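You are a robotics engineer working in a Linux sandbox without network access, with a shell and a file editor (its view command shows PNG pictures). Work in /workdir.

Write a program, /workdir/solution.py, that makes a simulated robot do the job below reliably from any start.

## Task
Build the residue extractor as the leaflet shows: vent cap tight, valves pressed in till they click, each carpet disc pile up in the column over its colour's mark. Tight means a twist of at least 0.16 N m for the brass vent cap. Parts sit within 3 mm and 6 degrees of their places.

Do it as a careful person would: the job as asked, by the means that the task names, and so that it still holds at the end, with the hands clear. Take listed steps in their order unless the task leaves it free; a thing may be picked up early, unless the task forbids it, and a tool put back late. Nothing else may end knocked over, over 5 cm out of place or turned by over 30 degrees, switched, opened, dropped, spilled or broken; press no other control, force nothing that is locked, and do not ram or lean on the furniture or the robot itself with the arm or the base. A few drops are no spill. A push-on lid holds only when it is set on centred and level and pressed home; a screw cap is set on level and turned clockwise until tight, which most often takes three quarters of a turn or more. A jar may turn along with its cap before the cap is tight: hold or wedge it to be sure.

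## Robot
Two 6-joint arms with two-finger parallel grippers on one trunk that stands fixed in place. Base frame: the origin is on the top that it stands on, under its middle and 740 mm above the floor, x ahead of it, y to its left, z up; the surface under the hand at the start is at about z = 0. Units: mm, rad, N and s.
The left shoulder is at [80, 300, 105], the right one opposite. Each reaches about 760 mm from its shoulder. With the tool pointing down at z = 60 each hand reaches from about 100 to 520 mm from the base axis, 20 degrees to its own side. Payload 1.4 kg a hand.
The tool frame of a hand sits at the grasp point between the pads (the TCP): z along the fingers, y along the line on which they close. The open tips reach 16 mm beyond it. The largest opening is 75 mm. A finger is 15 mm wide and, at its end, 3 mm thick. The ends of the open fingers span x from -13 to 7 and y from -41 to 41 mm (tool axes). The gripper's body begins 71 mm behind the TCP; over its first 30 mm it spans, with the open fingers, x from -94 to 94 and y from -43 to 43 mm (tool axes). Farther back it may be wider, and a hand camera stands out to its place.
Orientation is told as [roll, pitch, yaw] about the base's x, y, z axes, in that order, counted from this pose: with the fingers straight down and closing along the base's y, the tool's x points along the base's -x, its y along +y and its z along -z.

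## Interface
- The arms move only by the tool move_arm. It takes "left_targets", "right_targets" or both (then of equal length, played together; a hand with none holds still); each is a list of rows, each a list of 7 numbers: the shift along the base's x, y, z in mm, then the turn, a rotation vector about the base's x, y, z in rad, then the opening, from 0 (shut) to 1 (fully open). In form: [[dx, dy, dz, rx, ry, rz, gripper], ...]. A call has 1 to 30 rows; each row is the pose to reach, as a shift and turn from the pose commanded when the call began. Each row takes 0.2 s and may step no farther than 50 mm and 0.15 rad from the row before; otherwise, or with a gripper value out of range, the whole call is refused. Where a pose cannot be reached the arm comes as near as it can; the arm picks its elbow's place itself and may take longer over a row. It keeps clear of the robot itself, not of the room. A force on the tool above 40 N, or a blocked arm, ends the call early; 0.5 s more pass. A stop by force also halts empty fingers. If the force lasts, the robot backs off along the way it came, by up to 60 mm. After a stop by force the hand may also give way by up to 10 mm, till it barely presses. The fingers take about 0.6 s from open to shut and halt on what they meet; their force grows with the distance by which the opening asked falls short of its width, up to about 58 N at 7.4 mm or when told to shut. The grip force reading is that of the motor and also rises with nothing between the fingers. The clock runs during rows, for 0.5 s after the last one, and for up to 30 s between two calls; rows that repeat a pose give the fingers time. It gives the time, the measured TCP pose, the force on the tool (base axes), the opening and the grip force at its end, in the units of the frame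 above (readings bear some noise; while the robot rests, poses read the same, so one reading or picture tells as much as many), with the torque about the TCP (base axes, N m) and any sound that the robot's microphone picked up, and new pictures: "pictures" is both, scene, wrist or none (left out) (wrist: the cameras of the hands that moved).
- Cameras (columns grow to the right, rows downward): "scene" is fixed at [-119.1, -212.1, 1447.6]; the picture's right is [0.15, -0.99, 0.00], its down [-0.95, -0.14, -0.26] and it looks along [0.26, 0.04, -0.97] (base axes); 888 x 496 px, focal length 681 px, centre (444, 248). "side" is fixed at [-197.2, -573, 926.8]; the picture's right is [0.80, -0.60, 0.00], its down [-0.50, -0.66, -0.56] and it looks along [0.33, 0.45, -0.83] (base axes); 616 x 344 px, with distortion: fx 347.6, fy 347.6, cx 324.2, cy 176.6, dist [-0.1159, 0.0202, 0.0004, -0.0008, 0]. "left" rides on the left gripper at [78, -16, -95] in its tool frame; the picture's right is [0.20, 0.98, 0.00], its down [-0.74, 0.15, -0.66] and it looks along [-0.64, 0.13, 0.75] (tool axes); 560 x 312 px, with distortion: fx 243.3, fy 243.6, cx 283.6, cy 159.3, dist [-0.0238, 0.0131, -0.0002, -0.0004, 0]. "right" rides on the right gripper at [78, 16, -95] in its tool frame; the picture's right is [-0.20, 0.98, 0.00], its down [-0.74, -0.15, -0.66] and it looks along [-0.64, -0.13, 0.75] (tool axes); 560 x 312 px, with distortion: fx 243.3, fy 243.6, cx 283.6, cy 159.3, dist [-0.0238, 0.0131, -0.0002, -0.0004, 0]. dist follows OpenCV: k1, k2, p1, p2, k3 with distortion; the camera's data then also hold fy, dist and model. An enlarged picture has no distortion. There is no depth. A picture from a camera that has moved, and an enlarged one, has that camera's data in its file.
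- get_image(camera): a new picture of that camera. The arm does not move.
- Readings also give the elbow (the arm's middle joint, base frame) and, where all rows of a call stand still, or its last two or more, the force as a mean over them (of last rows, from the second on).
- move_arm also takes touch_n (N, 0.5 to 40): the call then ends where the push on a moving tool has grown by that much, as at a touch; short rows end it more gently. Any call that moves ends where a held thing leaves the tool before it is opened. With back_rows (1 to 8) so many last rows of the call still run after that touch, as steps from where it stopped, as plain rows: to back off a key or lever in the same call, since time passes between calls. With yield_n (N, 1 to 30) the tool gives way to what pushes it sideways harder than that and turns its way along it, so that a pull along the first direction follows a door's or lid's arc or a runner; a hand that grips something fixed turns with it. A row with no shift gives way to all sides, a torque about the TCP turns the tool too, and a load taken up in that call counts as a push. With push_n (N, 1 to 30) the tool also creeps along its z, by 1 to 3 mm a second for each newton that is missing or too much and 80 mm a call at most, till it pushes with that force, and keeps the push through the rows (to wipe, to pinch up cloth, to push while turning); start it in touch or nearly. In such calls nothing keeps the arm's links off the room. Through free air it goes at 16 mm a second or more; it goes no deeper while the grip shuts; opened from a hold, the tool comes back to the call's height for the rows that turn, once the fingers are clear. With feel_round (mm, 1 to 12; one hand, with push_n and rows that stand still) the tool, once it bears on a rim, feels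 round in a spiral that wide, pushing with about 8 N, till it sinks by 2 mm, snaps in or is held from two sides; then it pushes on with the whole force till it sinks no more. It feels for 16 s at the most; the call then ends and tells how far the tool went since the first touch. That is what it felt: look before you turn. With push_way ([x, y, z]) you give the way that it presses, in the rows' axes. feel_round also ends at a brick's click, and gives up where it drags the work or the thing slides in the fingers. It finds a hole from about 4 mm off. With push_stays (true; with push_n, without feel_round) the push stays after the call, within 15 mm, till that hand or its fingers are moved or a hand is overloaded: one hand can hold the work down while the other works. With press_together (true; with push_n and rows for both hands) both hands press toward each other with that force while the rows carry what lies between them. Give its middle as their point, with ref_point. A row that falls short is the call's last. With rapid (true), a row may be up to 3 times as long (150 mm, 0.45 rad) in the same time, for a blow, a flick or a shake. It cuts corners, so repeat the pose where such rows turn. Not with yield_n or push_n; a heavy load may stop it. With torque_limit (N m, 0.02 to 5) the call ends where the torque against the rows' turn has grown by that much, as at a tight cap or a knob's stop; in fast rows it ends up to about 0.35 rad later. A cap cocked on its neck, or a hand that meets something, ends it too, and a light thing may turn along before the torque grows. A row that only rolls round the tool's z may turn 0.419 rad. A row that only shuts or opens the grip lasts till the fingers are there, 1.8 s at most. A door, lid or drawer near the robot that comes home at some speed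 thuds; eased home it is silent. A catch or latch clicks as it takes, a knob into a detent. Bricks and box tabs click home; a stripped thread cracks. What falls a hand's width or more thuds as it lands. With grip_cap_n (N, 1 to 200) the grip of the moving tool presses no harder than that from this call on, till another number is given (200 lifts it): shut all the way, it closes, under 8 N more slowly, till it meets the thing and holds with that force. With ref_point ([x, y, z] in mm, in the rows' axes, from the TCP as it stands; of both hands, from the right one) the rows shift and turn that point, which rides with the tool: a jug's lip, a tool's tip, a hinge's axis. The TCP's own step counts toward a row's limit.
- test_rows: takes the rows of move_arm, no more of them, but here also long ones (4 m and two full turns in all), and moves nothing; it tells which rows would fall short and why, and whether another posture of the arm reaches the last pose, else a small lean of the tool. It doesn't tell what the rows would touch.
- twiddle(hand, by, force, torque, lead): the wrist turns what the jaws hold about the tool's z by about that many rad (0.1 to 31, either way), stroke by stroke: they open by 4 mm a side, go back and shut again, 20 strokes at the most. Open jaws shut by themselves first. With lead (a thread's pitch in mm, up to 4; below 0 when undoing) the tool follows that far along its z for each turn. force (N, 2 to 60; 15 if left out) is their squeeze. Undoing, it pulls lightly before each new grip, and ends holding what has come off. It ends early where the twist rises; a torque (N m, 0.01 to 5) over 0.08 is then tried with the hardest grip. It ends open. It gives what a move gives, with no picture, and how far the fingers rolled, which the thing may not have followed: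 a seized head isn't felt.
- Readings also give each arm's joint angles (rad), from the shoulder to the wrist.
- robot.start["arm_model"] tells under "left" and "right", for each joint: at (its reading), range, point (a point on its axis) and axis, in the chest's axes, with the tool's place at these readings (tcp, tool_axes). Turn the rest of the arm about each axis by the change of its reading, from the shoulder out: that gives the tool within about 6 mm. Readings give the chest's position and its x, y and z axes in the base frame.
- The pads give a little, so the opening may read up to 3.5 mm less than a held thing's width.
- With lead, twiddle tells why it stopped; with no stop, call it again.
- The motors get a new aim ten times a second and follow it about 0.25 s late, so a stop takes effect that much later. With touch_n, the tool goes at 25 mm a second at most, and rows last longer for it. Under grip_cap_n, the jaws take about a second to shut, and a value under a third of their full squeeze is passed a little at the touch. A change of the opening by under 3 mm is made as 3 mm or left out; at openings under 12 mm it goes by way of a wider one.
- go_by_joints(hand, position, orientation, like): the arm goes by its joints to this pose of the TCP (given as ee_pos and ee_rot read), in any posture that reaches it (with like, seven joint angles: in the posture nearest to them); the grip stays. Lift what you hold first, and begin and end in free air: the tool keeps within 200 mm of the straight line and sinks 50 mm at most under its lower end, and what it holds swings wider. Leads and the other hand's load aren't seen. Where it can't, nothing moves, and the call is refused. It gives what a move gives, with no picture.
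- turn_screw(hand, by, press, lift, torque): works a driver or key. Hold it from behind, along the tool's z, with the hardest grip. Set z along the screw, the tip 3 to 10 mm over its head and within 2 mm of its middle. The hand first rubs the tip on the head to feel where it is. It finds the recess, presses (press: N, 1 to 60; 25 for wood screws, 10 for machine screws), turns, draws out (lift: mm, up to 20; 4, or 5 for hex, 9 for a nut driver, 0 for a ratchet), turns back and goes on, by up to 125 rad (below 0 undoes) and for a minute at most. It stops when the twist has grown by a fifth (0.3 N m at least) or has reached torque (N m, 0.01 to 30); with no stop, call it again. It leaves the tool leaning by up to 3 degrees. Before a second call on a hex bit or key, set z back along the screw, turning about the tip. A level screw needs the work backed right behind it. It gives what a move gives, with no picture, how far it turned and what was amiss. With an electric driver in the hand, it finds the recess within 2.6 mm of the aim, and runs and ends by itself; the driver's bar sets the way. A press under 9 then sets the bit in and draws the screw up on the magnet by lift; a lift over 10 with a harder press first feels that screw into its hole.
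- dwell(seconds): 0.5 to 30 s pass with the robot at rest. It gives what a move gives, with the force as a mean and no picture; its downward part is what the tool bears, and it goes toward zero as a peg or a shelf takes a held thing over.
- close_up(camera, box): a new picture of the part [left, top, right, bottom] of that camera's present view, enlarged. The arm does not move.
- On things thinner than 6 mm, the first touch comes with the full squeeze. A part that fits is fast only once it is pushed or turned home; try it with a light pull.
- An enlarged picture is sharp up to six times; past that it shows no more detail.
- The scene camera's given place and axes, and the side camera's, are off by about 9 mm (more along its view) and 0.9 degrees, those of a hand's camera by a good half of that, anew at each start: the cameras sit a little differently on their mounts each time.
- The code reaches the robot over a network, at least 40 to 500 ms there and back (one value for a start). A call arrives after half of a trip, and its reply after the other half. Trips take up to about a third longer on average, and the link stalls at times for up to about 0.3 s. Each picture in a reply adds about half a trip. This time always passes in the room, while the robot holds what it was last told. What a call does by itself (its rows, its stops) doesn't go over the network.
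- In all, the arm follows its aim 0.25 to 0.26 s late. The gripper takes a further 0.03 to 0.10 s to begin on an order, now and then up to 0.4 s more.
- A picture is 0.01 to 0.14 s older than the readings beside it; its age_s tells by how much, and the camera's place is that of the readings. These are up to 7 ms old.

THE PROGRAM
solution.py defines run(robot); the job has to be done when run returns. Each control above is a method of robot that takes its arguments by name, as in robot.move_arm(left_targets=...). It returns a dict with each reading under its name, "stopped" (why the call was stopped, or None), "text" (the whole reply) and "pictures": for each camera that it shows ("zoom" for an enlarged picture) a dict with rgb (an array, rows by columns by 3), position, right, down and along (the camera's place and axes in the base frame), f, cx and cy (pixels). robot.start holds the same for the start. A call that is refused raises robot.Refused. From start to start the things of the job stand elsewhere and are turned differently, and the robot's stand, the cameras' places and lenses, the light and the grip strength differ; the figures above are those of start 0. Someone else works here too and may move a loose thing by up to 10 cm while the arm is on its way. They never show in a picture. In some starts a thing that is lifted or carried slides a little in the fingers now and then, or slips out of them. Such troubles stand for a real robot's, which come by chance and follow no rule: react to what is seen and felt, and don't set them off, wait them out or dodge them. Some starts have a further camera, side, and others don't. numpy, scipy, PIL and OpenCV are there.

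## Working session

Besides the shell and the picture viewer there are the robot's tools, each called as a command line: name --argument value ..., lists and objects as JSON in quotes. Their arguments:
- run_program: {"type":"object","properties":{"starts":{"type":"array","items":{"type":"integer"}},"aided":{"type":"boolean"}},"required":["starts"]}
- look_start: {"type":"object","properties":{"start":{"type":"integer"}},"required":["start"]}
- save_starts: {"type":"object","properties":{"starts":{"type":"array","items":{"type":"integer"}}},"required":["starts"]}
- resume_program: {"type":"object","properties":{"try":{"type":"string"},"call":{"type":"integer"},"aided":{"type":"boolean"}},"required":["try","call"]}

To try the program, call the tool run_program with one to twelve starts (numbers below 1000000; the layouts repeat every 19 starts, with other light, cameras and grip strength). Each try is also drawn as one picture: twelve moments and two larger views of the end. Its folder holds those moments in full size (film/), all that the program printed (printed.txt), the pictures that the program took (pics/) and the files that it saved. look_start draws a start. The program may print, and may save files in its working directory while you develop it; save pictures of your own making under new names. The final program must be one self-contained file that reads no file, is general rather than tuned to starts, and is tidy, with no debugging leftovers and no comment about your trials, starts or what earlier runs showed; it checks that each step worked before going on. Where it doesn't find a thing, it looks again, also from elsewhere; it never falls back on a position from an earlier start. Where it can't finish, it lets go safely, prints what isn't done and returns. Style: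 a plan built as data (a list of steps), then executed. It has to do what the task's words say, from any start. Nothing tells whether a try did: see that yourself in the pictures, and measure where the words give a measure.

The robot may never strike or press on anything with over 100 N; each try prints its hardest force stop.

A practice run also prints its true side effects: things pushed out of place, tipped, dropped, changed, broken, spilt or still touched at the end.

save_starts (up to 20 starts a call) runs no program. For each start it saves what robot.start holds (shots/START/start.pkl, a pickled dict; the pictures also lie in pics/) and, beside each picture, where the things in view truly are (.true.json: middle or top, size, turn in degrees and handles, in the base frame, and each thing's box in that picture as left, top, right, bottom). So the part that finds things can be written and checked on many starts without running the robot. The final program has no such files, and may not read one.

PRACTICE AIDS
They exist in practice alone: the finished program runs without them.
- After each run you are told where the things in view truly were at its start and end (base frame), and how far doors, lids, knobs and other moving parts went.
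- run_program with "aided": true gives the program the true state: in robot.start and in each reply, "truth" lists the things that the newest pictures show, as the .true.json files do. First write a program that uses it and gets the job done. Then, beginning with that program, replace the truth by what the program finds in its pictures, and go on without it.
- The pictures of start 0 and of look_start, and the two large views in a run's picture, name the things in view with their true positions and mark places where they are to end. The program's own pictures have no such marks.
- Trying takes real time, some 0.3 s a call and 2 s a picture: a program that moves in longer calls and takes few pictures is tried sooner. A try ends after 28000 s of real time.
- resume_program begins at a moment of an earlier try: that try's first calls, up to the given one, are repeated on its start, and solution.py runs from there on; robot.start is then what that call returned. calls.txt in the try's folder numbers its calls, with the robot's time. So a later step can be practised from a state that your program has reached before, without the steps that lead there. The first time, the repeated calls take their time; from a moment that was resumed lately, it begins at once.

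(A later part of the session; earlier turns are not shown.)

```bash
cd /workdir; cat src/p13_fit.py src/p14_plan.py
```

```text
# ---------------------------------------------------------------- assembling

HOVER, NEAR = 14.0, 3.0
USUAL_PUSH, HARDEST_PUSH = 22.0, 32.0
CAP_TWIST, CAP_SQUEEZE, MOST_STROKES = 0.26, 38, 20
MOST_LEAN = {"rack": 0.035, "lid": 0.035, "valve": 0.2, "disc": 0.2}


@dataclass(frozen=True)
class Seat:
    """Where a part goes: in at a point of the part in another seat, or of the base.

    The fingers let go at one depth under that point, and the part sits within a range of depths.
    """
    kind: str
    on: "Seat"
    entry: tuple
    let_go: float
    depths: tuple
    snaps: bool = False
    pile: str = None

    def rests_on(self, other):
        return self == other or bool(self.on) and self.on.rests_on(other)


class Fitter:
    """Puts the parts into their seats and fastens them."""

    def __init__(self, scout):
        self.scout, self.cell, self.porter = scout, scout.cell, Porter(scout)
        self.filled, self.fastened, self.strays = {}, set(), {}
        self.entering, self.doubted = None, None

    def supports(self, seat):
        """The things under a seat, from the base upward."""
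        return self.supports(seat.on) + [self.filled[seat.on]] if seat.on else self.cell.all_of("base")

    def entry(self, seat, depth=0.0):
        return self.supports(seat)[-1].pose @ frame(np.subtract(seat.entry, UP * depth))

    def placing(self, seat, thing):
        """How far a part is off the middle of its seat's mouth, how much it leans, and how deep it is in."""
        local = inverse(turned_like(seat.kind, self.entry(seat), thing.pose)) @ thing.pose
        at_mouth = carry(local, UP * np.clip(-local[2, 3], 0, 12))
        return norm(at_mouth[:2]), norm(rotation_vector(local[:3, :3])), -local[2, 3]

    def sits(self, seat, thing, depths):
        aside, lean, depth = self.placing(seat, thing)
        return aside < 2.5 and lean < MOST_LEAN.get(thing.kind, 0.1) and depths[0] < depth < depths[1]

    def vacate(self, seat):
        for other in [other for other in self.filled if other.rests_on(seat)]:
            thing = self.filled.pop(other)
            self.fastened.discard(other)
            if other != seat:
                self.lose(other, thing)

    def candidates(self, seat):
        """The parts that could go into a seat; one that sits badly in it comes first."""
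        things = self.cell.all_of(seat.kind)
        if seat.pile:
            names = name_piles([thing.pile for thing in things])
            things = [thing for thing, name in zip(things, names) if name == seat.pile]
        things = [thing for thing in things if thing not in self.filled.values()]
        return [thing for thing in things if thing.parent] or things

    def audit(self):
        """Looks, from the top down, whether the parts under a doubted seat still sit.
        A part that has left the fingers on its way into a seat is looked for there first."""
        while self.doubted in self.filled and not self.verify(self.doubted, self.filled[self.doubted]):
            self.vacate(self.doubted)
            self.doubted = self.doubted.on
        if self.entering and self.entering.on in (None, *self.filled):
            self.recall(self.entering)
        self.entering, self.doubted = None, None

    def recall(self, seat):
        """Supposes a part to be in its seat after all, if it was lost sight of there and is not on the table."""
        thing = self.strays.pop(seat, None)
        if thing in self.scout.lost:
            self.scout.lost.remove(thing)
            self.cell.things.append(thing)
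            self.suppose(seat, thing, np.mean(seat.depths))

    def suppose(self, seat, thing, depth, play=math.inf):
        sigmas = [0.5, 0.5, 3, 0.04, 0.04, 0.01] if thing.small else [1, 1, 3, 0.015, 0.015, 0.01]
        thing.put(self.entry(seat, depth), np.minimum(sigmas, play), self.supports(seat)[-1])

    def lose(self, seat, thing):
        if thing in self.cell.things:
            self.scout.forget(thing)
            self.strays[seat] = thing

    def install(self, seat):
        """Makes one trip toward getting a part into a seat."""
        self.recall(seat)
        if not self.candidates(seat):
            self.scout.complete()
        things = self.candidates(seat)
        if not things:
            raise Trouble(f"no {seat.kind} was found")
        if things[0].parent and self.verify(seat, things[0]):
            self.filled[seat] = things[0]
        if seat in self.filled or things[0] not in self.cell.things:
            return
        for hand in self.cell.hands:
            if any(norm((thing.centre - arm_root(hand.side))[:2]) < 150 for thing in things):
                self.cell.park(self.cell.other(hand))
        trip = Relay(self.cell, things, partial(self.berth_at, seat)).first_trip() or self.clearing_trip(things)
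        with trip.hand.trying(trip.take.tool):
            self.porter.pick(trip)
        with trip.hand.trying(trip.put.tool):
            if trip.final:
                self.insert(trip.hand, seat, trip.put)
            else:
                self.porter.set_down(trip.hand, trip.put)

    def berth_at(self, seat, space, grips):
        """The ways to hold a part in its seat. The best have the wrist over it and its foot in sight."""
        poses = equivalents(seat.kind, self.entry(seat, seat.let_go))
        in_tank = max(0.0, carry(self.supports(seat)[0].pose, UP * TANK_RIM)[2] - self.entry(seat)[2, 3])
        prices = [[(3.0 if seat.snaps else 0.6) * max(0.0, (grip.lever / 240) ** 2 - 0.35)
                   + 3.0 * (seat.snaps and grip.lean > 1.6) + 0.5 * max(0.0, 4.5 - grip.tips)]
                  for grip in grips]
        return Berth(space, grips, poses, prices, seat.let_go + HOVER + in_tank, (5.0, 2.5),
                     push=USUAL_PUSH * seat.snaps, fine=True)

    def clearing_trip(self, things):
        """A trip that takes a neighbour away from parts that cannot be got at."""
        def gap(other):
            return min(other.solids.clearance(carry_balls(thing.pose, thing.shape.balls), 90)
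                       for thing in things if thing is not other)

        others = [other for other in self.cell.all_of(*HOLDS) if not other.parent and [other] != things]
        for other in sorted(others, key=gap)[:4]:
            trip = gap(other) < 90 and Relay(self.cell, [other], away=[thing.centre for thing in things]).first_trip()
            if trip:
                return trip
        for thing in things:
            self.scout.doubt(thing.centre, 40)
        raise Trouble(f"no way was found to bring a {things[0].kind} to its place")

    def watchers(self, hand, seat, stance, sights):
        """Brings the free hand's camera to look at a seat from the side, if it can from a new one;
        names the cameras to use."""
        cell, helper, entry = self.cell, self.cell.other(hand), self.entry(seat)
        own = unit(hand.camera.pose[:3, 3] - entry[:3, 3])
        rim = hand.load.shape.balls[hand.load.shape.balls[:, 2] < 10, :3]
        targets = carry(entry, rim[::1 + len(rim) // 16] + UP * NEAR)
        tool = turned_like(seat.kind, self.entry(seat, -NEAR), hand.load.pose) @ inverse(hand.load.local)

        def preference(joints, ways):
            return 4 * (ways @ own) ** 2 + sum(5 * (ways @ sight) ** 4 for sight in sights)

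        postures = [solve_joints(hand.side, tool), hand.joints, solve_joints(hand.side, stance.tool)]
        postures = [joints for joints in postures if np.isfinite(joints).all()]
        names = [hand.name, helper.name] if cell.face(helper, targets, preference, postures) else [hand.name, *cell.fixed]
        sights.append(unit(cell.lenses[names[1]].eye - entry[:3, 3]))
        for name in names:
            cell.take_bearings(cell.picture(name))
        return names

    def look_at(self, names, seat, thing, margin=12.0):
        """Fits a part and what it goes into in enlarged pictures, and returns what was seen."""
        points = np.vstack([thing.points, carry(self.entry(seat), [(16, 16, 0), (-16, -16, 0), (0, 0, -14)])])
        supports = self.supports(seat)
        return self.porter.look(names, [*supports[-2 if supports[-1].small else -1:], thing], points, margin)

    def look_afresh(self, hand, names, seat, thing, slide):
        """Looks at a part after it has touched its seat, which may have bent the arm and shifted it."""
        self.cell.filter.loosen(thing.slot, np.multiply(SLIDE, slide))
        hand.wrist.loosen()
        self.look_at(names, seat, thing, 16)
        return self.placing(seat, thing)

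    def insert(self, hand, seat, stance):
        """Carries the load to its seat, steers it in under two cameras' eyes, and lets go."""
        cell, porter, thing, support = self.cell, self.porter, hand.load, self.supports(seat)[-1]
        porter.bring(hand, stance)
        cell.filter.loosen(support.slot, np.multiply(support.sigmas, 0.3 if support.parent else 0))
        sights = []
        names = self.watchers(hand, seat, stance, sights)
        self.check_load(hand, names, seat, stance)
        self.entering, self.strays[seat] = seat, thing
        if self.placing(seat, thing)[2] < -2 * HOVER:
            porter.move_load(hand, self.entry(seat, -HOVER))
        for guess in (0, 0, 1.3, -1.3, 2.5, -2.5):
            if self.line_up(hand, names, seat, guess) and self.enter(hand, names, seat):
                break
            hand.take_aim()
            rise = 2 * NEAR + max(0.0, self.placing(seat, thing)[2])
            porter.move_load(hand, shifted(thing.pose, UP * rise), free=False)
            self.look_afresh(hand, names, seat, thing, 1.0)
            names = self.watchers(hand, seat, stance, sights)
            self.look_at(names, seat, thing)
        else:
            raise Trouble(f"the {seat.kind} would not go in")
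        if seat.let_go > 5 and not seat.snaps:
            porter.move_load(hand, self.entry(seat, seat.let_go), free=False)
        porter.let_go(hand, stance)
        self.entering = None
        self.leave(hand, names, seat, thing, stance)

    def leave(self, hand, names, seat, thing, stance):
        """Draws the open hand off a part in its seat and, unless it has clicked, looks whether it sits."""
        clicked = seat in self.fastened
        if clicked:
            self.suppose(seat, thing, seat.let_go, 0.5)
            self.filled[seat] = thing
        else:
            self.suppose(seat, thing, np.mean(seat.depths))
            self.filled.pop(seat, None)
        self.porter.withdraw(hand, max(stance.rise, 25))
        if not clicked and not self.verify(seat, thing, names):
            raise Trouble(f"the {seat.kind} does not sit right")
        self.filled[seat] = thing

    def check_load(self, hand, names, seat, stance):
        """Checks that the right part is in the hand, held so that it can go in, and its seat is there."""
        thing, support = hand.load, self.supports(seat)[-1]
        seen = self.look_at(names, seat, thing, 25)
        if not {support, thing} <= seen:
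            for each in self.cell.hands:
                each.wrist.loosen()
            self.cell.filter.loosen(thing.slot, np.multiply(SLIDE, 2))
            seen |= self.look_at(names, seat, thing, 50)
        if support not in seen:
            self.doubted = seat.on
            raise Trouble(f"the {support.kind} was not seen under the {seat.kind}")
        if thing not in seen:
            raise Trouble(f"the {seat.kind} has shifted in the fingers")
        if seat.pile:
            self.scout.note_pile(self.cell.zoom(hand.name, thing.points, 40), thing)
            if thing not in self.candidates(seat):
                raise Trouble(f"the disc in the hand is not the {seat.pile} one")
        goal = turned_like(seat.kind, self.entry(seat, seat.let_go), thing.pose)
        space = Space(self.cell, hand, postures=[self.cell.parking(self.cell.other(hand))])
        if crowding(space, replace(stance, tool=goal @ inverse(thing.local), rise=seat.let_go + NEAR), -0.5) == math.inf:
            raise Trouble(f"the {seat.kind} has slid too far in the fingers")

    def shoulder_swing(self, hand):
        """The twist of the load's foot for each mm that the shoulder alone raises it."""
        twist = joint_twists(hand.side, hand.joints, hand.load.pose[:3, 3])[:, 1]
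        return twist / twist[2], 1 / twist[2]

    def line_up(self, hand, names, seat, guess):
        """Steers the load to just over its seat, from where the shoulder alone can lower it in, and tells
        whether it got there. The guess (mm) shifts that place in the direction that is least well seen."""
        thing, swing_up, stuck = hand.load, self.shoulder_swing(hand)[0], 0
        spread = self.cell.filter.relation(thing, self.supports(seat)[-1], thing.pose[:3, 3])[1][:2, :2]
        vague = np.linalg.eigh(spread)[1][:, 1]
        offset = swing_up * NEAR + np.r_[vague * math.copysign(1, vague @ [1, 0.3]) * guess, np.zeros(4)]

        def miss():
            entry, foot = turned_like(seat.kind, self.entry(seat), thing.pose), thing.pose[:3, 3]
            return foot, twist_between(thing.pose, nudged(entry, offset, entry[:3, 3]), foot)

        tolerances = (0.35, 0.35, 1.3, 0.03, 0.03, 0.1) if thing.small else (0.35, 0.35, 1.3, 0.01, 0.01, 0.004)
        scales = (np.eye(6) - np.outer(swing_up - np.eye(6)[2], np.eye(6)[2])) / np.c_[tolerances].T
        for _ in range(6):
            stuck += not hand.steer(miss, scales)
            self.look_at(names, seat, thing)
            if stuck == 3 or np.abs(scales @ miss()[1]).max() < 1.4:
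                break
        return np.abs(scales @ miss()[1]).max() < 5

    def enter(self, hand, names, seat):
        """Lowers the load into the mouth of its seat, pushes it on if it has to snap in, and tells whether it is in."""
        thing = hand.load
        tips = Grip(inverse(thing.local), hand.load_width).tips
        drop = np.clip(tips, 2.0, min(seat.let_go + 1, 5.0)) - self.placing(seat, thing)[2]
        hand.dip(-max(drop, 1.0) * self.shoulder_swing(hand)[1])
        aside, lean, depth = self.look_afresh(hand, names, seat, thing, 0.5)
        if seat.snaps and depth > 0.3 and aside < 2.5 and lean < 0.15:
            if self.bear_down(hand, thing):
                self.fastened.add(seat)
                return True
            aside, lean, depth = self.look_afresh(hand, names, seat, thing, 1.0)
        return (depth > np.clip(tips - 2.5, 0.6, 2.0) and aside < min(3.5, 0.7 + 0.8 * depth)
                and lean < 1.2 * MOST_LEAN.get(thing.kind, 0.1))

    def bear_down(self, hand, thing):
        """Pushes a gripped part straight down with growing force, and tells whether it clicked.
        The push ends early if the part goes down too easily or off to the side."""
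        cell, start, shift, force = self.cell, hand.pose, np.zeros(3), 0.0
        foot, cell.sounds = carry(inverse(start), thing.pose[:3, 3]), ""
        give = joint_twists(hand.side, hand.joints, start[:3, 3])[:3] @ hand.bias(hand.joints, UP, foot)
        with suppress(Trouble):
            while force < HARDEST_PUSH and shift[2] > -8 - 0.8 * force and norm(shift[:2]) < 10:
                clicked, force = cell.heard_click(), force + min(3.0, 20 / norm(give))
                goal = solve_joints(hand.side, shifted(start, UP * (shift[2] - 1)))
                hand.glide([goal], hold=2, free=False, force=-UP * force, point=foot, relax=False)
                shift = carry(hand.pose, foot) - carry(start, foot)
                if clicked:
                    break
        hand.take_aim()
        return cell.heard_click()

    def press_home(self, seat):
        """Takes a fresh grip on a valve that stands in its port, and pushes till it clicks."""
        cell, porter, thing, grips = self.cell, self.porter, self.filled[seat], grips_of(seat.kind)
        options = []
        for hand in cell.hands:
            berth = self.berth_at(seat, Space(cell, hand, [thing], postures=[cell.parking(cell.other(hand))]), grips)
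            options += [(berth.stance(index).cost + grips[index].cost, hand, grips[index], berth.stance(index))
                        for index in np.argsort(berth.costs)[:12]]
        cost, hand, grip, stance = min(options, key=lambda option: option[0])
        if cost == math.inf:
            raise Trouble(f"no hand can press the {seat.kind}")
        with hand.trying(stance.tool):
            porter.reach(hand, thing, grip, stance)
            porter.pinch(hand, thing, grip, SQUEEZES[seat.kind])
            if self.bear_down(hand, thing):
                self.fastened.add(seat)
            hand.set_fingers(stance.opening)
            self.leave(hand, [hand.name], seat, thing, stance)
            if self.placing(seat, thing)[2] < seat.let_go - 0.6:
                raise Trouble(f"the {seat.kind} has not clicked")
        self.fastened.add(seat)

    def verify(self, seat, thing, names=(), depths=None):
        """Looks, if need be from other sides, whether a part sits in its seat.
        One that has sat there and cannot come out is trusted if it does not show."""
        cell, seen = self.cell, False
        firm = seat in self.filled and (not thing.small or seat.snaps and seat in self.fastened)
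        for attempt in range(3 if names else 2):
            if attempt or not names:
                hand = self.scout.visit(thing.centre, thing.sights[-3:])
                names = [hand.name] if hand else cell.fixed
                cell.filter.loosen(thing.slot, [0.5, 0.5, 2, 0.02, 0.02, 0.005])
            if thing in self.look_at(names, seat, thing, 20):
                seen = True
                if self.sits(seat, thing, depths or seat.depths):
                    return True
        if not seen and not firm:
            self.lose(seat, thing)
        return firm and not seen

    def best_stroke(self, cap):
        """The hand, grip and turns of the cap (clockwise) for the longest stroke with little lean."""
        cell, best = self.cell, (-math.inf, None, None, None)
        angles = np.arange(0, -4 * np.pi, -np.pi / 24)
        spins = np.array([turn(2, angle) for angle in angles])
        for grip, hand in itertools.product(sorted(grips_of("cap"), key=lambda grip: grip.lean), cell.hands):
            penalty = 2 * grip.lean + grip.cost
            if grip.lean > 1 or 3.3 - penalty < best[0]:
                continue
            space = Space(cell, hand, [cap], postures=[cell.parking(cell.other(hand))])
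            tools = frame(cap.pose[:3, 3]) @ spins @ grip.pose
            joints, above = (solve_joints(hand.side, shifted(tools, UP * height)) for height in (0, 25))
            good = (joint_room(joints) > 0.2) & (joint_room(above) > 0.05)
            good[good] = [space.clearance(each, grip.width + 14) > 3 for each in joints[good]]
            for first in np.flatnonzero(good[:48]):
                count = min(26, int(np.argmin(np.r_[good[first:], False])))
                score = count * np.pi / 24 - penalty - posture_cost(hand, joints[first:first + count]).mean()
                if count > 4 and score > best[0]:
                    best = (score, hand, grip, spins[first:first + count])
        if not best[1]:
            raise Trouble("no hand can turn the cap")
        return best[1:]

    def screw_tight(self, seat):
        """Turns the cap stroke by stroke, till two strokes in a row end at the wanted twist."""
        cell, porter, cap = self.cell, self.porter, self.filled[seat]
        hand, grip, spins = self.best_stroke(cap)
        start = frame(cap.pose[:3, 3]) @ spins[0]
        stance = Stance(0.0, start @ grip.pose, start, 25.0, grip.width + 14)
        porter.reach(hand, cap, grip, stance)
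        stops = []
        while stops[-2:] != [True, True]:
            if len(stops) * len(spins) > 26 * MOST_STROKES:
                raise Trouble("the cap does not get tight")
            porter.pinch(hand, cap, grip, CAP_SQUEEZE)
            path = solve_joints(hand.side, frame(cap.pose[:3, 3]) @ spins @ grip.pose)
            stops.append(self.stroke(hand, path))
            hand.set_fingers(stance.opening)
            cell.filter.loosen(cap.slot, [0.1, 0.1, 1.0, 0.01, 0.01, 0])
            hand.glide(path[np.argmin(norm(path - hand.joints, axis=1))::-1])
            self.look_at([hand.name], seat, cap, 25)
            porter.centre_on(hand, cap, grip, start)
        porter.withdraw(hand, stance.rise)
        if not self.verify(seat, cap, [hand.name], (9.3, 13)):
            if cap not in cell.things or not self.sits(seat, cap, seat.depths):
                self.vacate(seat)
            raise Trouble("the cap is not screwed down")
        self.fastened.add(seat)

    @staticmethod
    def stroke(hand, path):
        """One clockwise stroke under a light push; tells whether the twist has ended it."""
        try:
            hand.glide(path[1:], hold=2, free=False, force=-3 * UP, torque_limit=CAP_TWIST)
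        except Trouble as trouble:
            if "torque grew" not in str(trouble):
                raise
            hand.take_aim()
            return True
        return False
# ------------------------------------------------------------------- the job

MOST_TROUBLES, MOST_TRIES, MOST_SECONDS = 30, 12, 4000


@dataclass(frozen=True)
class Step:
    """A skill of the fitter, to be used on a seat till it is filled or, for fastening, fast."""
    title: str
    skill: object
    seat: Seat

    def is_done(self, fitter):
        return self.seat in (fitter.filled if self.skill is Fitter.install else fitter.fastened)


def make_plan(marks):
    """The leaflet's steps in their order, for the colours that are marked at the stations."""
    cap = Seat("cap", None, STUB, 9, (5, 13))
    rack = Seat("rack", None, (0, 0, TANK_RIM), TANK_RIM - DECK + 1, (70, 74.5))
    vials = [Seat("vial", rack, (x, 0, RACK_RIM), 15, (19, 24)) for x in STATIONS]
    lid = Seat("lid", None, (0, 0, TANK_RIM), LID_LIP + 1, (5, 10))
    valves = [Seat("valve", lid, (x, 0, PORT_TOP), VALVE_SPIGOT, (1.5, 13), snaps=True) for x in STATIONS]
    columns = [Seat("column", valve, (0, 0, VALVE_TOP), 13, (11.5, 16.5)) for valve in valves]
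    discs = [Seat("disc", column, (0, 0, CUP_RIM), 3.5, (7.4, 11), pile=mark) for column, mark in zip(columns, marks)]
    plan = [Step("set the vent cap on", Fitter.install, cap), Step("screw the vent cap tight", Fitter.screw_tight, cap),
            Step("put the rack into the tank", Fitter.install, rack)]
    plan += [Step(f"put vial {n} into the rack", Fitter.install, vial) for n, vial in enumerate(vials, 1)]
    plan += [Step("put the lid on", Fitter.install, lid)]
    for n, valve in enumerate(valves, 1):
        plan += [Step(f"set valve {n} into its port", Fitter.install, valve),
                 Step(f"press valve {n} in till it clicks", Fitter.press_home, valve)]
    plan += [Step(f"put column {n} into its valve", Fitter.install, column) for n, column in enumerate(columns, 1)]
    return plan + [Step(f"put the {disc.pile} disc into its column", Fitter.install, disc) for disc in discs]


class Job:
    """Works through the plan, and after any trouble tidies up, looks again and goes on."""

    def __init__(self, robot):
        self.cell = Cell(robot)
        self.scout = Scout(self.cell)
        self.fitter = Fitter(self.scout)
        self.plan, self.tries, self.troubles, self.untidy = [], {}, 0, 0

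    def open_steps(self):
        return [step for step in self.plan if not step.is_done(self.fitter)]

    def advance(self):
        """Does the next thing that is due, and tells whether there is any sense in going on."""
        if self.untidy:
            self.fitter.porter.recover(self.untidy - 1)
            self.untidy = 0
        if not self.plan:
            self.scout.survey()
            self.plan = make_plan(self.scout.read_marks())
        self.fitter.audit()
        if self.scout.unsettled:
            self.scout.complete()
        step = next(iter(self.open_steps()), None)
        self.tries[step] = self.tries.get(step, 0) + 1
        if step is None or self.tries[step] > MOST_TRIES:
            return False
        step.skill(self.fitter, step.seat)
        return True

    def work(self):
        while self.troubles < MOST_TROUBLES and self.cell.clock < MOST_SECONDS:
            try:
                if not self.advance():
                    break
            except Trouble as trouble:
                print("Trouble:", trouble)
                self.troubles, self.untidy = self.troubles + 1, self.untidy + 1

    def finish(self):
        """Empties the hands, parks the arms and says what is left undone."""
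        for failures in range(5):
            with suppress(Trouble):
                self.fitter.porter.recover(failures)
                break
        left = [step.title for step in self.open_steps()] if self.plan else ["the whole job"]
        print("Not done: " + "; ".join(left) if left else "The extractor is built.")


def run(robot):
    job = Job(robot)
    try:
        job.work()
    finally:
        job.finish()
```

```bash
cd /workdir; cat src/p7_hand.py src/p8_planner.py
```

```text
# ------------------------------------------------------------ driving an arm

WEIGHTS = {"rack": 0.8, "lid": 1.6, "cap": 0.4}


class Trouble(Exception):
    """A step that did not go as it should."""


class Hand:
    """One arm with its gripper and camera.

    The joints stick and trail their aim. So the aim leads each joint by its
    friction band while it moves, and returns to the band's middle at rest.
    """

    BAND = np.array([0.01, 0.018, 0.02, 0.023, 0.02, 0.016])
    RESPONSE = np.array([0.38, 0.55, 0.55, 0.33, 0.33, 0.38])
    STIFFNESS = np.array([80.0, 80.0, 80.0, 10.0, 10.0, 10.0]) * 1000

    def __init__(self, cell, name):
        self.cell, self.name, self.side = cell, name, SIDES[name]
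        start = cell.robot.start
        self.wrist = Wrist(cell.filter, self.side, self.read_joints(start))
        self.camera = Node(cell.filter, camera_pose(start["pictures"][name]),
                           [4.5] * 3 + [0.005] * 3, self.wrist, (0, 0, 0))
        self.lens = View(start["pictures"][name], self.camera)
        self.leads = np.array([-self.BAND, self.BAND])
        self.squeeze = None
        self.load, self.load_width, self.mishaps = None, 0.0, []
        self.read(start)
        self.aim, self.grip = self.wrist.joints, self.opening

    def read_joints(self, reply):
        """Joint angles, from their coarse readings sharpened by the tool's pose."""
        a, b, _, c, d, e, f = reply[self.name + "_joint angles"]
        joints = np.array([-self.side * a, b, c, d, -self.side * (e - np.pi / 2), -self.side * f])
        axes = Rotation.from_euler("xyz", reply[self.name + "_ee_rot"]).as_matrix() @ FINGERS_DOWN
        told, pose = frame(reply[self.name + "_ee_pos"], axes), tool_pose(self.side, joints)
        weights = np.repeat([0.006, 1.0], 3)
        slopes = joint_twists(self.side, joints, pose[:3, 3]) * weights[:, None]
        miss = twist_between(pose, told, pose[:3, 3]) * weights
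        return joints + np.linalg.solve(slopes.T @ slopes + np.eye(6), slopes.T @ miss)

    def read(self, reply):
        self.wrist.read(self.read_joints(reply))
        self.opening = float(reply[self.name + "_opening"])

    @property
    def pose(self):
        return self.wrist.pose

    @property
    def joints(self):
        return self.wrist.angles

    def fingers_at(self, pose):
        return finger_shape(round(max(self.opening, self.load_width), 1)).solids.moved(pose).grown(0.7)

    def solids_at(self, joints):
        frames = joint_frames(self.side, joints)
        balls = np.vstack([link_balls(frames), carry_balls(frames[-1], palm_balls(self.side))])
        return Solids.join([self.fingers_at(frames[-1]), ball_solids(balls)])

    @property
    def load_balls(self):
        return self.load and carry_balls(self.load.local, self.load.shape.balls)

    @property
    def sag(self):
        return self.sag_at(self.joints)

    def sag_at(self, joints):
        if not self.load:
            return np.zeros(6)
        return self.bias(joints, UP * WEIGHTS.get(self.load.kind, 0.1), carry(self.load.local, self.load.middle))

    @property
    def rest_aim(self):
        return self.wrist.joints + self.leads.mean(0) + self.sag

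    def room(self, joints):
        """How far true joint angles, or their readings, are from the nearest stop."""
        return np.minimum(joint_room(joints), joint_room(self.wrist.reading_for(joints)))

    def take_aim(self):
        """Tells the arm to stay where it is, after which its aim is known."""
        self.aim = a, b, c, d, e, f = within_stops(self.rest_aim)
        pose = tool_pose(self.side, self.aim)
        angles = Rotation.from_matrix(pose[:3, :3] @ FINGERS_DOWN).as_euler("xyz")
        posture = np.array([-self.side * a, b, 0, c, d, np.pi / 2 - self.side * e, -self.side * f])
        with suppress(Trouble):
            self.cell.call("go_by_joints", hand=self.name, position=pose[:3, 3].tolist(),
                           orientation=angles.tolist(), like=posture.tolist())

    def send(self, aims, **options):
        """Runs through the joint aims, a row each, split where a row is too long."""
        aims = within_stops(aims)
        stops, last = [], tool_pose(self.side, self.aim)
        for start, end in zip([self.aim, *aims], aims):
            for count in itertools.count(1):
                part = [start + (end - start) * (i + 1) / count for i in range(count)]
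                poses = [tool_pose(self.side, aim) for aim in part]
                steps = np.array([twist_between(a, b, a[:3, 3]) for a, b in zip([last, *poses], poses)])
                if norm(steps[:, :3], axis=1).max() < 48 and norm(steps[:, 3:], axis=1).max() < 0.145:
                    break
            stops, last = stops + list(zip(part, poses)), poses[-1]
        if self.squeeze:
            options["grip_cap_n"] = self.squeeze
        for first in range(0, len(stops), 30):
            batch, origin = stops[first:first + 30], tool_pose(self.side, self.aim)
            rows = [self.row(origin, pose, self.grip) for _, pose in batch]
            reply = self.cell.call("move_arm", **{self.name + "_targets": rows}, **options)
            self.aim = batch[-1][0]
            if reply["stopped"]:
                self.aim = self.wrist.joints
                raise Trouble(f"the {self.name} arm was stopped: {reply['stopped']}")

    def objection(self, path, opening):
        """How the robot, which keeps clear of itself, takes some joint angles: 0 if they are free,
        infinite if it won't follow them, 0.5 if they leave no play at their end or it cannot tell."""
        path = [self.wrist.reading_for(joints) for joints in path[-12:]]
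        aloft = np.r_[np.clip(path[0][0], -0.9, 0.9), 0.0, 1.3, 1.0, 0.0, path[0][5]]
        lead_in = [*np.linspace(self.aim, aloft, 7)[1:], *np.linspace(aloft, path[0], 7)[1:-1]]
        poses = [tool_pose(self.side, joints) for joints in lead_in + path]
        play = [shifted(poses[-1], (x, y, -3)) for x, y in ((7, 0), (0, 7), (-7, 0), (0, -7))]
        rows = [self.row(tool_pose(self.side, self.aim), pose, opening) for pose in poses + play]
        answer = self.cell.call("test_rows", **{self.name + "_targets": rows})["text"]
        short = re.search(r"\(row (\d+): ([^;]*)", answer)
        if not short:
            return 0.0
        return math.inf if len(lead_in) < int(short[1]) <= len(poses) and "other arm" not in short[2] else 0.5

    @staticmethod
    def row(origin, pose, opening):
        return [*twist_between(origin, pose, origin[:3, 3]).tolist(), min(1.0, opening / FULL_OPENING)]

    def bias(self, joints, force, point=(0, 0, 0)):
        """The shift of the aim that makes a point in the tool frame push with a force."""
        place = carry(tool_pose(self.side, joints), point)
        return joint_twists(self.side, joints, place)[:3].T @ force / self.STIFFNESS

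    def glide(self, path, hold=3, free=True, force=None, point=(0, 0, 0), relax=True, **options):
        """Follows true joint angles and comes to rest at the last of them."""
        path = [self.wrist.reading_for(joints) for joints in path]
        aims, way, last = [], np.zeros(6), self.wrist.joints
        for joints in path:
            moving = np.abs(joints - last) > 0.0008
            way, last = np.where(moving, np.sign(joints - last), way), np.where(moving, joints, last)
            aims.append(joints + self.leads.mean(0) + way * (self.leads[1] - self.leads[0]) / 2)
        aims += [aims[-1]] * (hold - 1) + [path[-1] + self.leads.mean(0)] * relax
        if force is not None:
            aims = [aim + self.bias(aim, force, point) for aim in aims]
        aims = [aim + self.sag_at(aim) for aim in aims]
        self.send(aims, **options)
        miss = path[-1] - self.wrist.joints
        if free and np.abs(miss).max() > 0.04:
            self.take_aim()
            self.send([*spaced(self.aim, aims[-2], 0.05), aims[-2], aims[-1]])
            if np.abs(path[-1] - self.wrist.joints).max() > 0.05:
                self.take_aim()
                raise Trouble(f"the {self.name} arm did not get where it was sent")
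        elif free and hold >= 3 and np.abs(miss).max() < 0.03:
            self.learn(way, 0.45 * np.clip(miss, -0.012, 0.012))

    def line(self, *targets, step=8.0):
        """Joint angles along straight lines through tool poses."""
        poses = []
        for start, end in zip([self.pose, *targets], targets):
            twists = spaced(np.zeros(6), twist_between(start, end, start[:3, 3]), [step] * 3 + [step / 120] * 3)
            poses += [nudged(start, twist, start[:3, 3]) for twist in twists]
        path = solve_joints(self.side, np.array(poses))
        if joint_room(path).min() < -0.2:
            raise Trouble(f"the {self.name} arm cannot keep to a straight line")
        return [kept_within_stops(self.side, joints, pose) for joints, pose in zip(path, poses)]

    def dip(self, angle):
        """Turns the shoulder alone, and leads it farther as long as it has not come along."""
        start, shoulder = self.joints, np.eye(6)[1]
        for lead in (0, 0.006, 0.012, 0.018):
            self.glide(spaced(self.joints, start + shoulder * (angle + math.copysign(lead, angle)), 0.008), free=False)
            if (self.joints - start)[1] / angle > 0.7:
                break

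    def pulse(self, change):
        """A brief tug that moves stuck joints by a small, bounded amount."""
        way, before = np.sign(change), self.wrist.joints
        tug = np.where(way > 0, self.leads[1], self.leads[0]) + way * 0.003 + change / self.RESPONSE
        self.send([np.where(way != 0, before + self.sag + tug, self.rest_aim), self.rest_aim + change])
        short = (change - (self.wrist.joints - before)) / self.RESPONSE
        self.learn(way, 0.7 * np.clip(short, -0.016, 0.016))

    def learn(self, way, shift):
        """Shifts the edges of the friction bands that the joints just ran on."""
        self.leads += shift * np.array([way < 0, way > 0]) + 0.4 * shift * np.array([way > 0, way < 0])
        middle, half = self.leads.mean(0), (self.leads[1] - self.leads[0]) / 2
        half = np.clip(half, 0.6 * self.BAND, 1.7 * self.BAND)
        self.leads = np.clip(middle, -0.012, 0.012) + np.outer([-1, 1], half)

    def expect(self, joints):
        """Draws the friction bands toward their usual widths in a new posture."""
        band = self.BAND.copy()
        band[1] = 0.009 + norm((tool_pose(self.side, joints)[:3, 3] - arm_root(self.side))[:2]) / 35000
        self.leads += 0.4 * (np.array([-band, band]) - self.leads)

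    def small_step(self, point, twist, scales):
        """The joint change for a small twist about a point. It moves as few joints as
        will put the tool's turn right, since each one that comes unstuck lands a little off."""
        slopes = scales @ joint_twists(self.side, self.joints, point)
        wanted, best = scales @ twist, (math.inf, None)
        for used in map(np.array, itertools.product((0, 1), repeat=6)):
            part = slopes * used
            change = np.linalg.solve(part.T @ part + np.eye(6) * 100, part.T @ wanted)
            cost = np.sum((part @ change - wanted) ** 2) + np.sum((part * (0.0007 + 0.2 * np.abs(change))) ** 2)
            best = min(best, (cost + 100 * change @ change, change), key=lambda item: item[0])
        if np.abs(slopes @ best[1] - wanted)[3:].max() < 0.9:
            return best[1]
        change = np.linalg.solve(slopes.T @ slopes + np.eye(6) * 30, slopes.T @ wanted)
        return change / max(1.0, np.abs(change).max() / 0.15)

    def steer(self, miss, scales, tries=7):
        """Nudges the arm till the scaled twist that miss() gives is within one, and tells whether it
        came near that. If not, it may have met something, and what it felt is not learnt."""
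        leads = self.leads.copy()
        for attempt in range(tries):
            point, twist = miss()
            if np.abs(scales @ twist).max() < 1:
                return True
            if attempt == 4 and np.abs(scales @ twist).max() > 4:
                self.leads = leads.copy()
                self.take_aim()
            change = self.small_step(point, twist, scales)
            if np.abs(change).max() > 0.016:
                self.glide([self.joints + change])
            elif change.any():
                self.pulse(change)
        near = np.abs(scales @ miss()[1]).max() < 3
        self.leads = self.leads if near else leads
        return near

    @contextmanager
    def trying(self, tool):
        """Remembers the tool pose if there is trouble at it."""
        try:
            yield
        except Trouble:
            self.mishaps.append(tool)
            raise

    def wariness(self, tools, reach=25.0):
        """What tool poses cost for being like those at which there was trouble."""
        cost = np.zeros(tools.shape[:-2])
        for mishap in self.mishaps:
            near = norm(tools[..., :3, 3] - mishap[:3, 3], axis=-1) < reach
            cost += near * (0.7 + 2 * np.exp(-(norm(tools[..., :3, :3] - mishap[:3, :3], axis=(-2, -1)) / 0.6) ** 2))
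        return cost

    def set_fingers(self, opening, squeeze=None):
        self.grip, self.squeeze = opening, squeeze or self.squeeze
        self.send([self.aim] * 2)
# ---------------------------------------------------------------- planning

PARKED, PARTS_HEIGHT = 0.6, 75.0


class Room:
    """A convex outline on the table, within which there is known to be no wall."""

    def __init__(self):
        self.corners, self.walls = np.zeros((0, 2)), None

    def widen(self, places, radius=0.0):
        ways = np.array([(math.cos(angle), math.sin(angle)) for angle in np.arange(16) * np.pi / 8])
        rims = np.asarray(places)[:, None, :2] + np.reshape(radius, (-1, 1, 1)) * ways
        hull = ConvexHull(np.vstack([self.corners, *rims]))
        self.corners, self.walls = hull.points[hull.vertices], hull.equations

    def clearance(self, balls):
        return 25.0 - (balls[:, :2] @ self.walls[:, :2].T + self.walls[:, 2] + balls[:, 3:]).max()


class Space:
    """What one arm has to keep clear of, with the other arm as it stands or in given postures."""

    def __init__(self, cell, hand, without=(), ceiling=0.0, postures=()):
        self.hand, self.side, self.ground, self.room = hand, hand.side, ceiling, cell.room
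        self.solids = Solids.join([STAND] + [thing.solids for thing in cell.things
                                             if thing not in without and thing is not hand.load])
        other = cell.other(hand)
        self.other = np.vstack([arm_balls(other.side, joints, other.opening) for joints in postures or [other.joints]])

    def gaps(self, joints, opening, load=None, limit=25.0, floor=True):
        """How far the arm is from things, the floor, the robot's body, the other arm and the walls.
        A load is given as balls in the tool frame."""
        frames = joint_frames(self.side, joints)
        fingers = carry_balls(frames[-1], finger_balls(round(opening)))
        palm, links = carry_balls(frames[-1], palm_balls(self.side)), link_balls(frames)
        groups = [fingers, palm, links[5:]] + ([] if load is None else [carry_balls(frames[-1], load)])
        things, balls = limit, np.vstack(groups)
        for group in groups:
            things = self.solids.clearance(group, things)
        low = balls if floor else np.vstack([palm, links[5:]])
        body = body_gap(self.side, frames, self.other[:3])
        other = ball_gap(np.vstack([fingers[::3] + [0, 0, 0, 6], palm, links[4:]]), self.other[3:]) - 22
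        return np.minimum(limit, [things, lowest_point(low) - self.ground, body, other,
                                  self.room.clearance(balls)])

    def clearance(self, joints, opening, load=None, limit=25.0, floor=True):
        return self.gaps(joints, opening, load, limit, floor).min() if joint_room(joints) > 0 else -math.inf

    def headroom(self, tool, opening, load=None, least=0.0):
        """The height, from the least on, to which the tool should rise straight to be well clear."""
        best, most = least, -math.inf
        for rise in least + np.arange(0, 101, 10):
            joints = solve_joints(self.side, shifted(tool, UP * rise))
            if self.hand.room(joints) < 0.04:
                break
            gaps = self.gaps(joints, opening, load, 12.0)
            if min(gaps[2] + BODY_DOUBT, *gaps[3:]) < 0.8 and rise > least or gaps[0] < min(most, 0.8) - 1:
                break
            if gaps[:2].min() > most + 1:
                best, most = rise, gaps[:2].min()
        return best

    def route(self, start, goal, opening, load=None):
        """Joint waypoints from start to goal, well clear of everything, or None."""
        if joint_room(goal) < 0:
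            return None
        ends = [(tool_pose(self.side, joints)[:3, 3], self.gaps(joints, opening, load)) for joints in (start, goal)]
        tightest = min(0.0, joint_room(start))

        @lru_cache(maxsize=None)
        def is_clear(a, b, margin):
            for joints in spaced(a, b, (0.03, 0.035, 0.04, 0.06, 0.08, 0.15)):
                place = tool_pose(self.side, joints)[:3, 3]
                needs = np.min([gaps - 1.5 + 0.15 * norm(place - end) for end, gaps in ends], axis=0)
                if (joint_room(joints) < tightest
                        or (self.gaps(joints, opening, load, margin) < np.minimum(needs, margin)).any()):
                    return False
            return True

        def raised(joints):
            yield joints
            for lift in (0.12, 0.25, 0.45, 0.7):
                yield joints - np.eye(6)[1] * lift
                yield np.clip(joints + lift * np.array([0, -1.2, 0.5, 0.2, 0, 0]), JOINT_LOW + 0.1, JOINT_HIGH - 0.1)

        routes = [[start, a, b, goal] for a in raised(start) for b in raised(goal)]
        routes += [[start, a, folded(a[0], lift), folded(b[0], lift), b, goal]
                   for _, a, b, _ in routes for lift in (0.0, 0.6)]
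        routes.sort(key=lambda way: norm(np.diff(way, axis=0) * [1, 1, 1, 0.6, 0.6, 0.4], axis=1).sum())
        for margin in (24.0, 10.0, 4.0):
            for way in routes:
                legs = [(tuple(a), tuple(b)) for a, b in zip(way, way[1:]) if norm(b - a) > 1e-6]
                if all(is_clear(a, b, margin) for a, b in sorted(legs, key=lambda leg: math.dist(*leg))):
                    return [np.array(b) for _, b in legs]
        return None


def folded(swivel, lift=0.0):
    return np.array([swivel, -0.55, 2.15 - lift, 0.9 + lift * 2 / 3, 0.0, 0.0])


def posture_cost(hand, joints):
    room = hand.room(joints)
    cost = (8 * np.maximum(0, 0.3 - room) ** 2 + 0.25 * joints[..., 4] ** 2 + 0.06 * joints[..., 5] ** 2
            + 2 * np.maximum(0, 0.9 - joints[..., 2]) ** 2)
    return np.where(room > 0.06, cost, math.inf)


VIEWPOINTS = np.array([
    turn(2, bearing) @ turn(1, math.radians(dip)) @ turn(0, roll) @ frame((-distance, 0, 0))
    @ frame(axes=[[0, 0, 1], [-1, 0, 0], [0, -1, 0]]) @ turn(0, -0.22)
    for bearing in np.arange(0, 6.28, 0.35) for dip in (23, 35, 48, 61, 74, 87)
    for roll in np.arange(0, 6.28, 0.524) for distance in (250, 320, 400, 500)])


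def vantages(hand, point):
    """Joint angles from which a hand's camera sees a point past the fingers, its places, and costs."""
    tools = shifted(VIEWPOINTS, point) @ inverse(hand.camera.local)
    joints, sights = solve_joints(hand.side, tools), VIEWPOINTS[:, :3, 3]
    costs = (posture_cost(hand, joints) + hand.wariness(tools, 90.0) + 0.15 * np.abs(joints - hand.joints).max(1)
             + norm(sights, axis=1) / 400)
    costs[tools[:, 2, 3] < PARTS_HEIGHT + 40] = math.inf
    return joints, point + sights, np.nan_to_num(costs, nan=math.inf, posinf=math.inf)


def from_above(joints, ways):
    """A preference for vantages that look down steeply."""
    return 4 * np.maximum(0, 0.86 - ways[:, 2])
```

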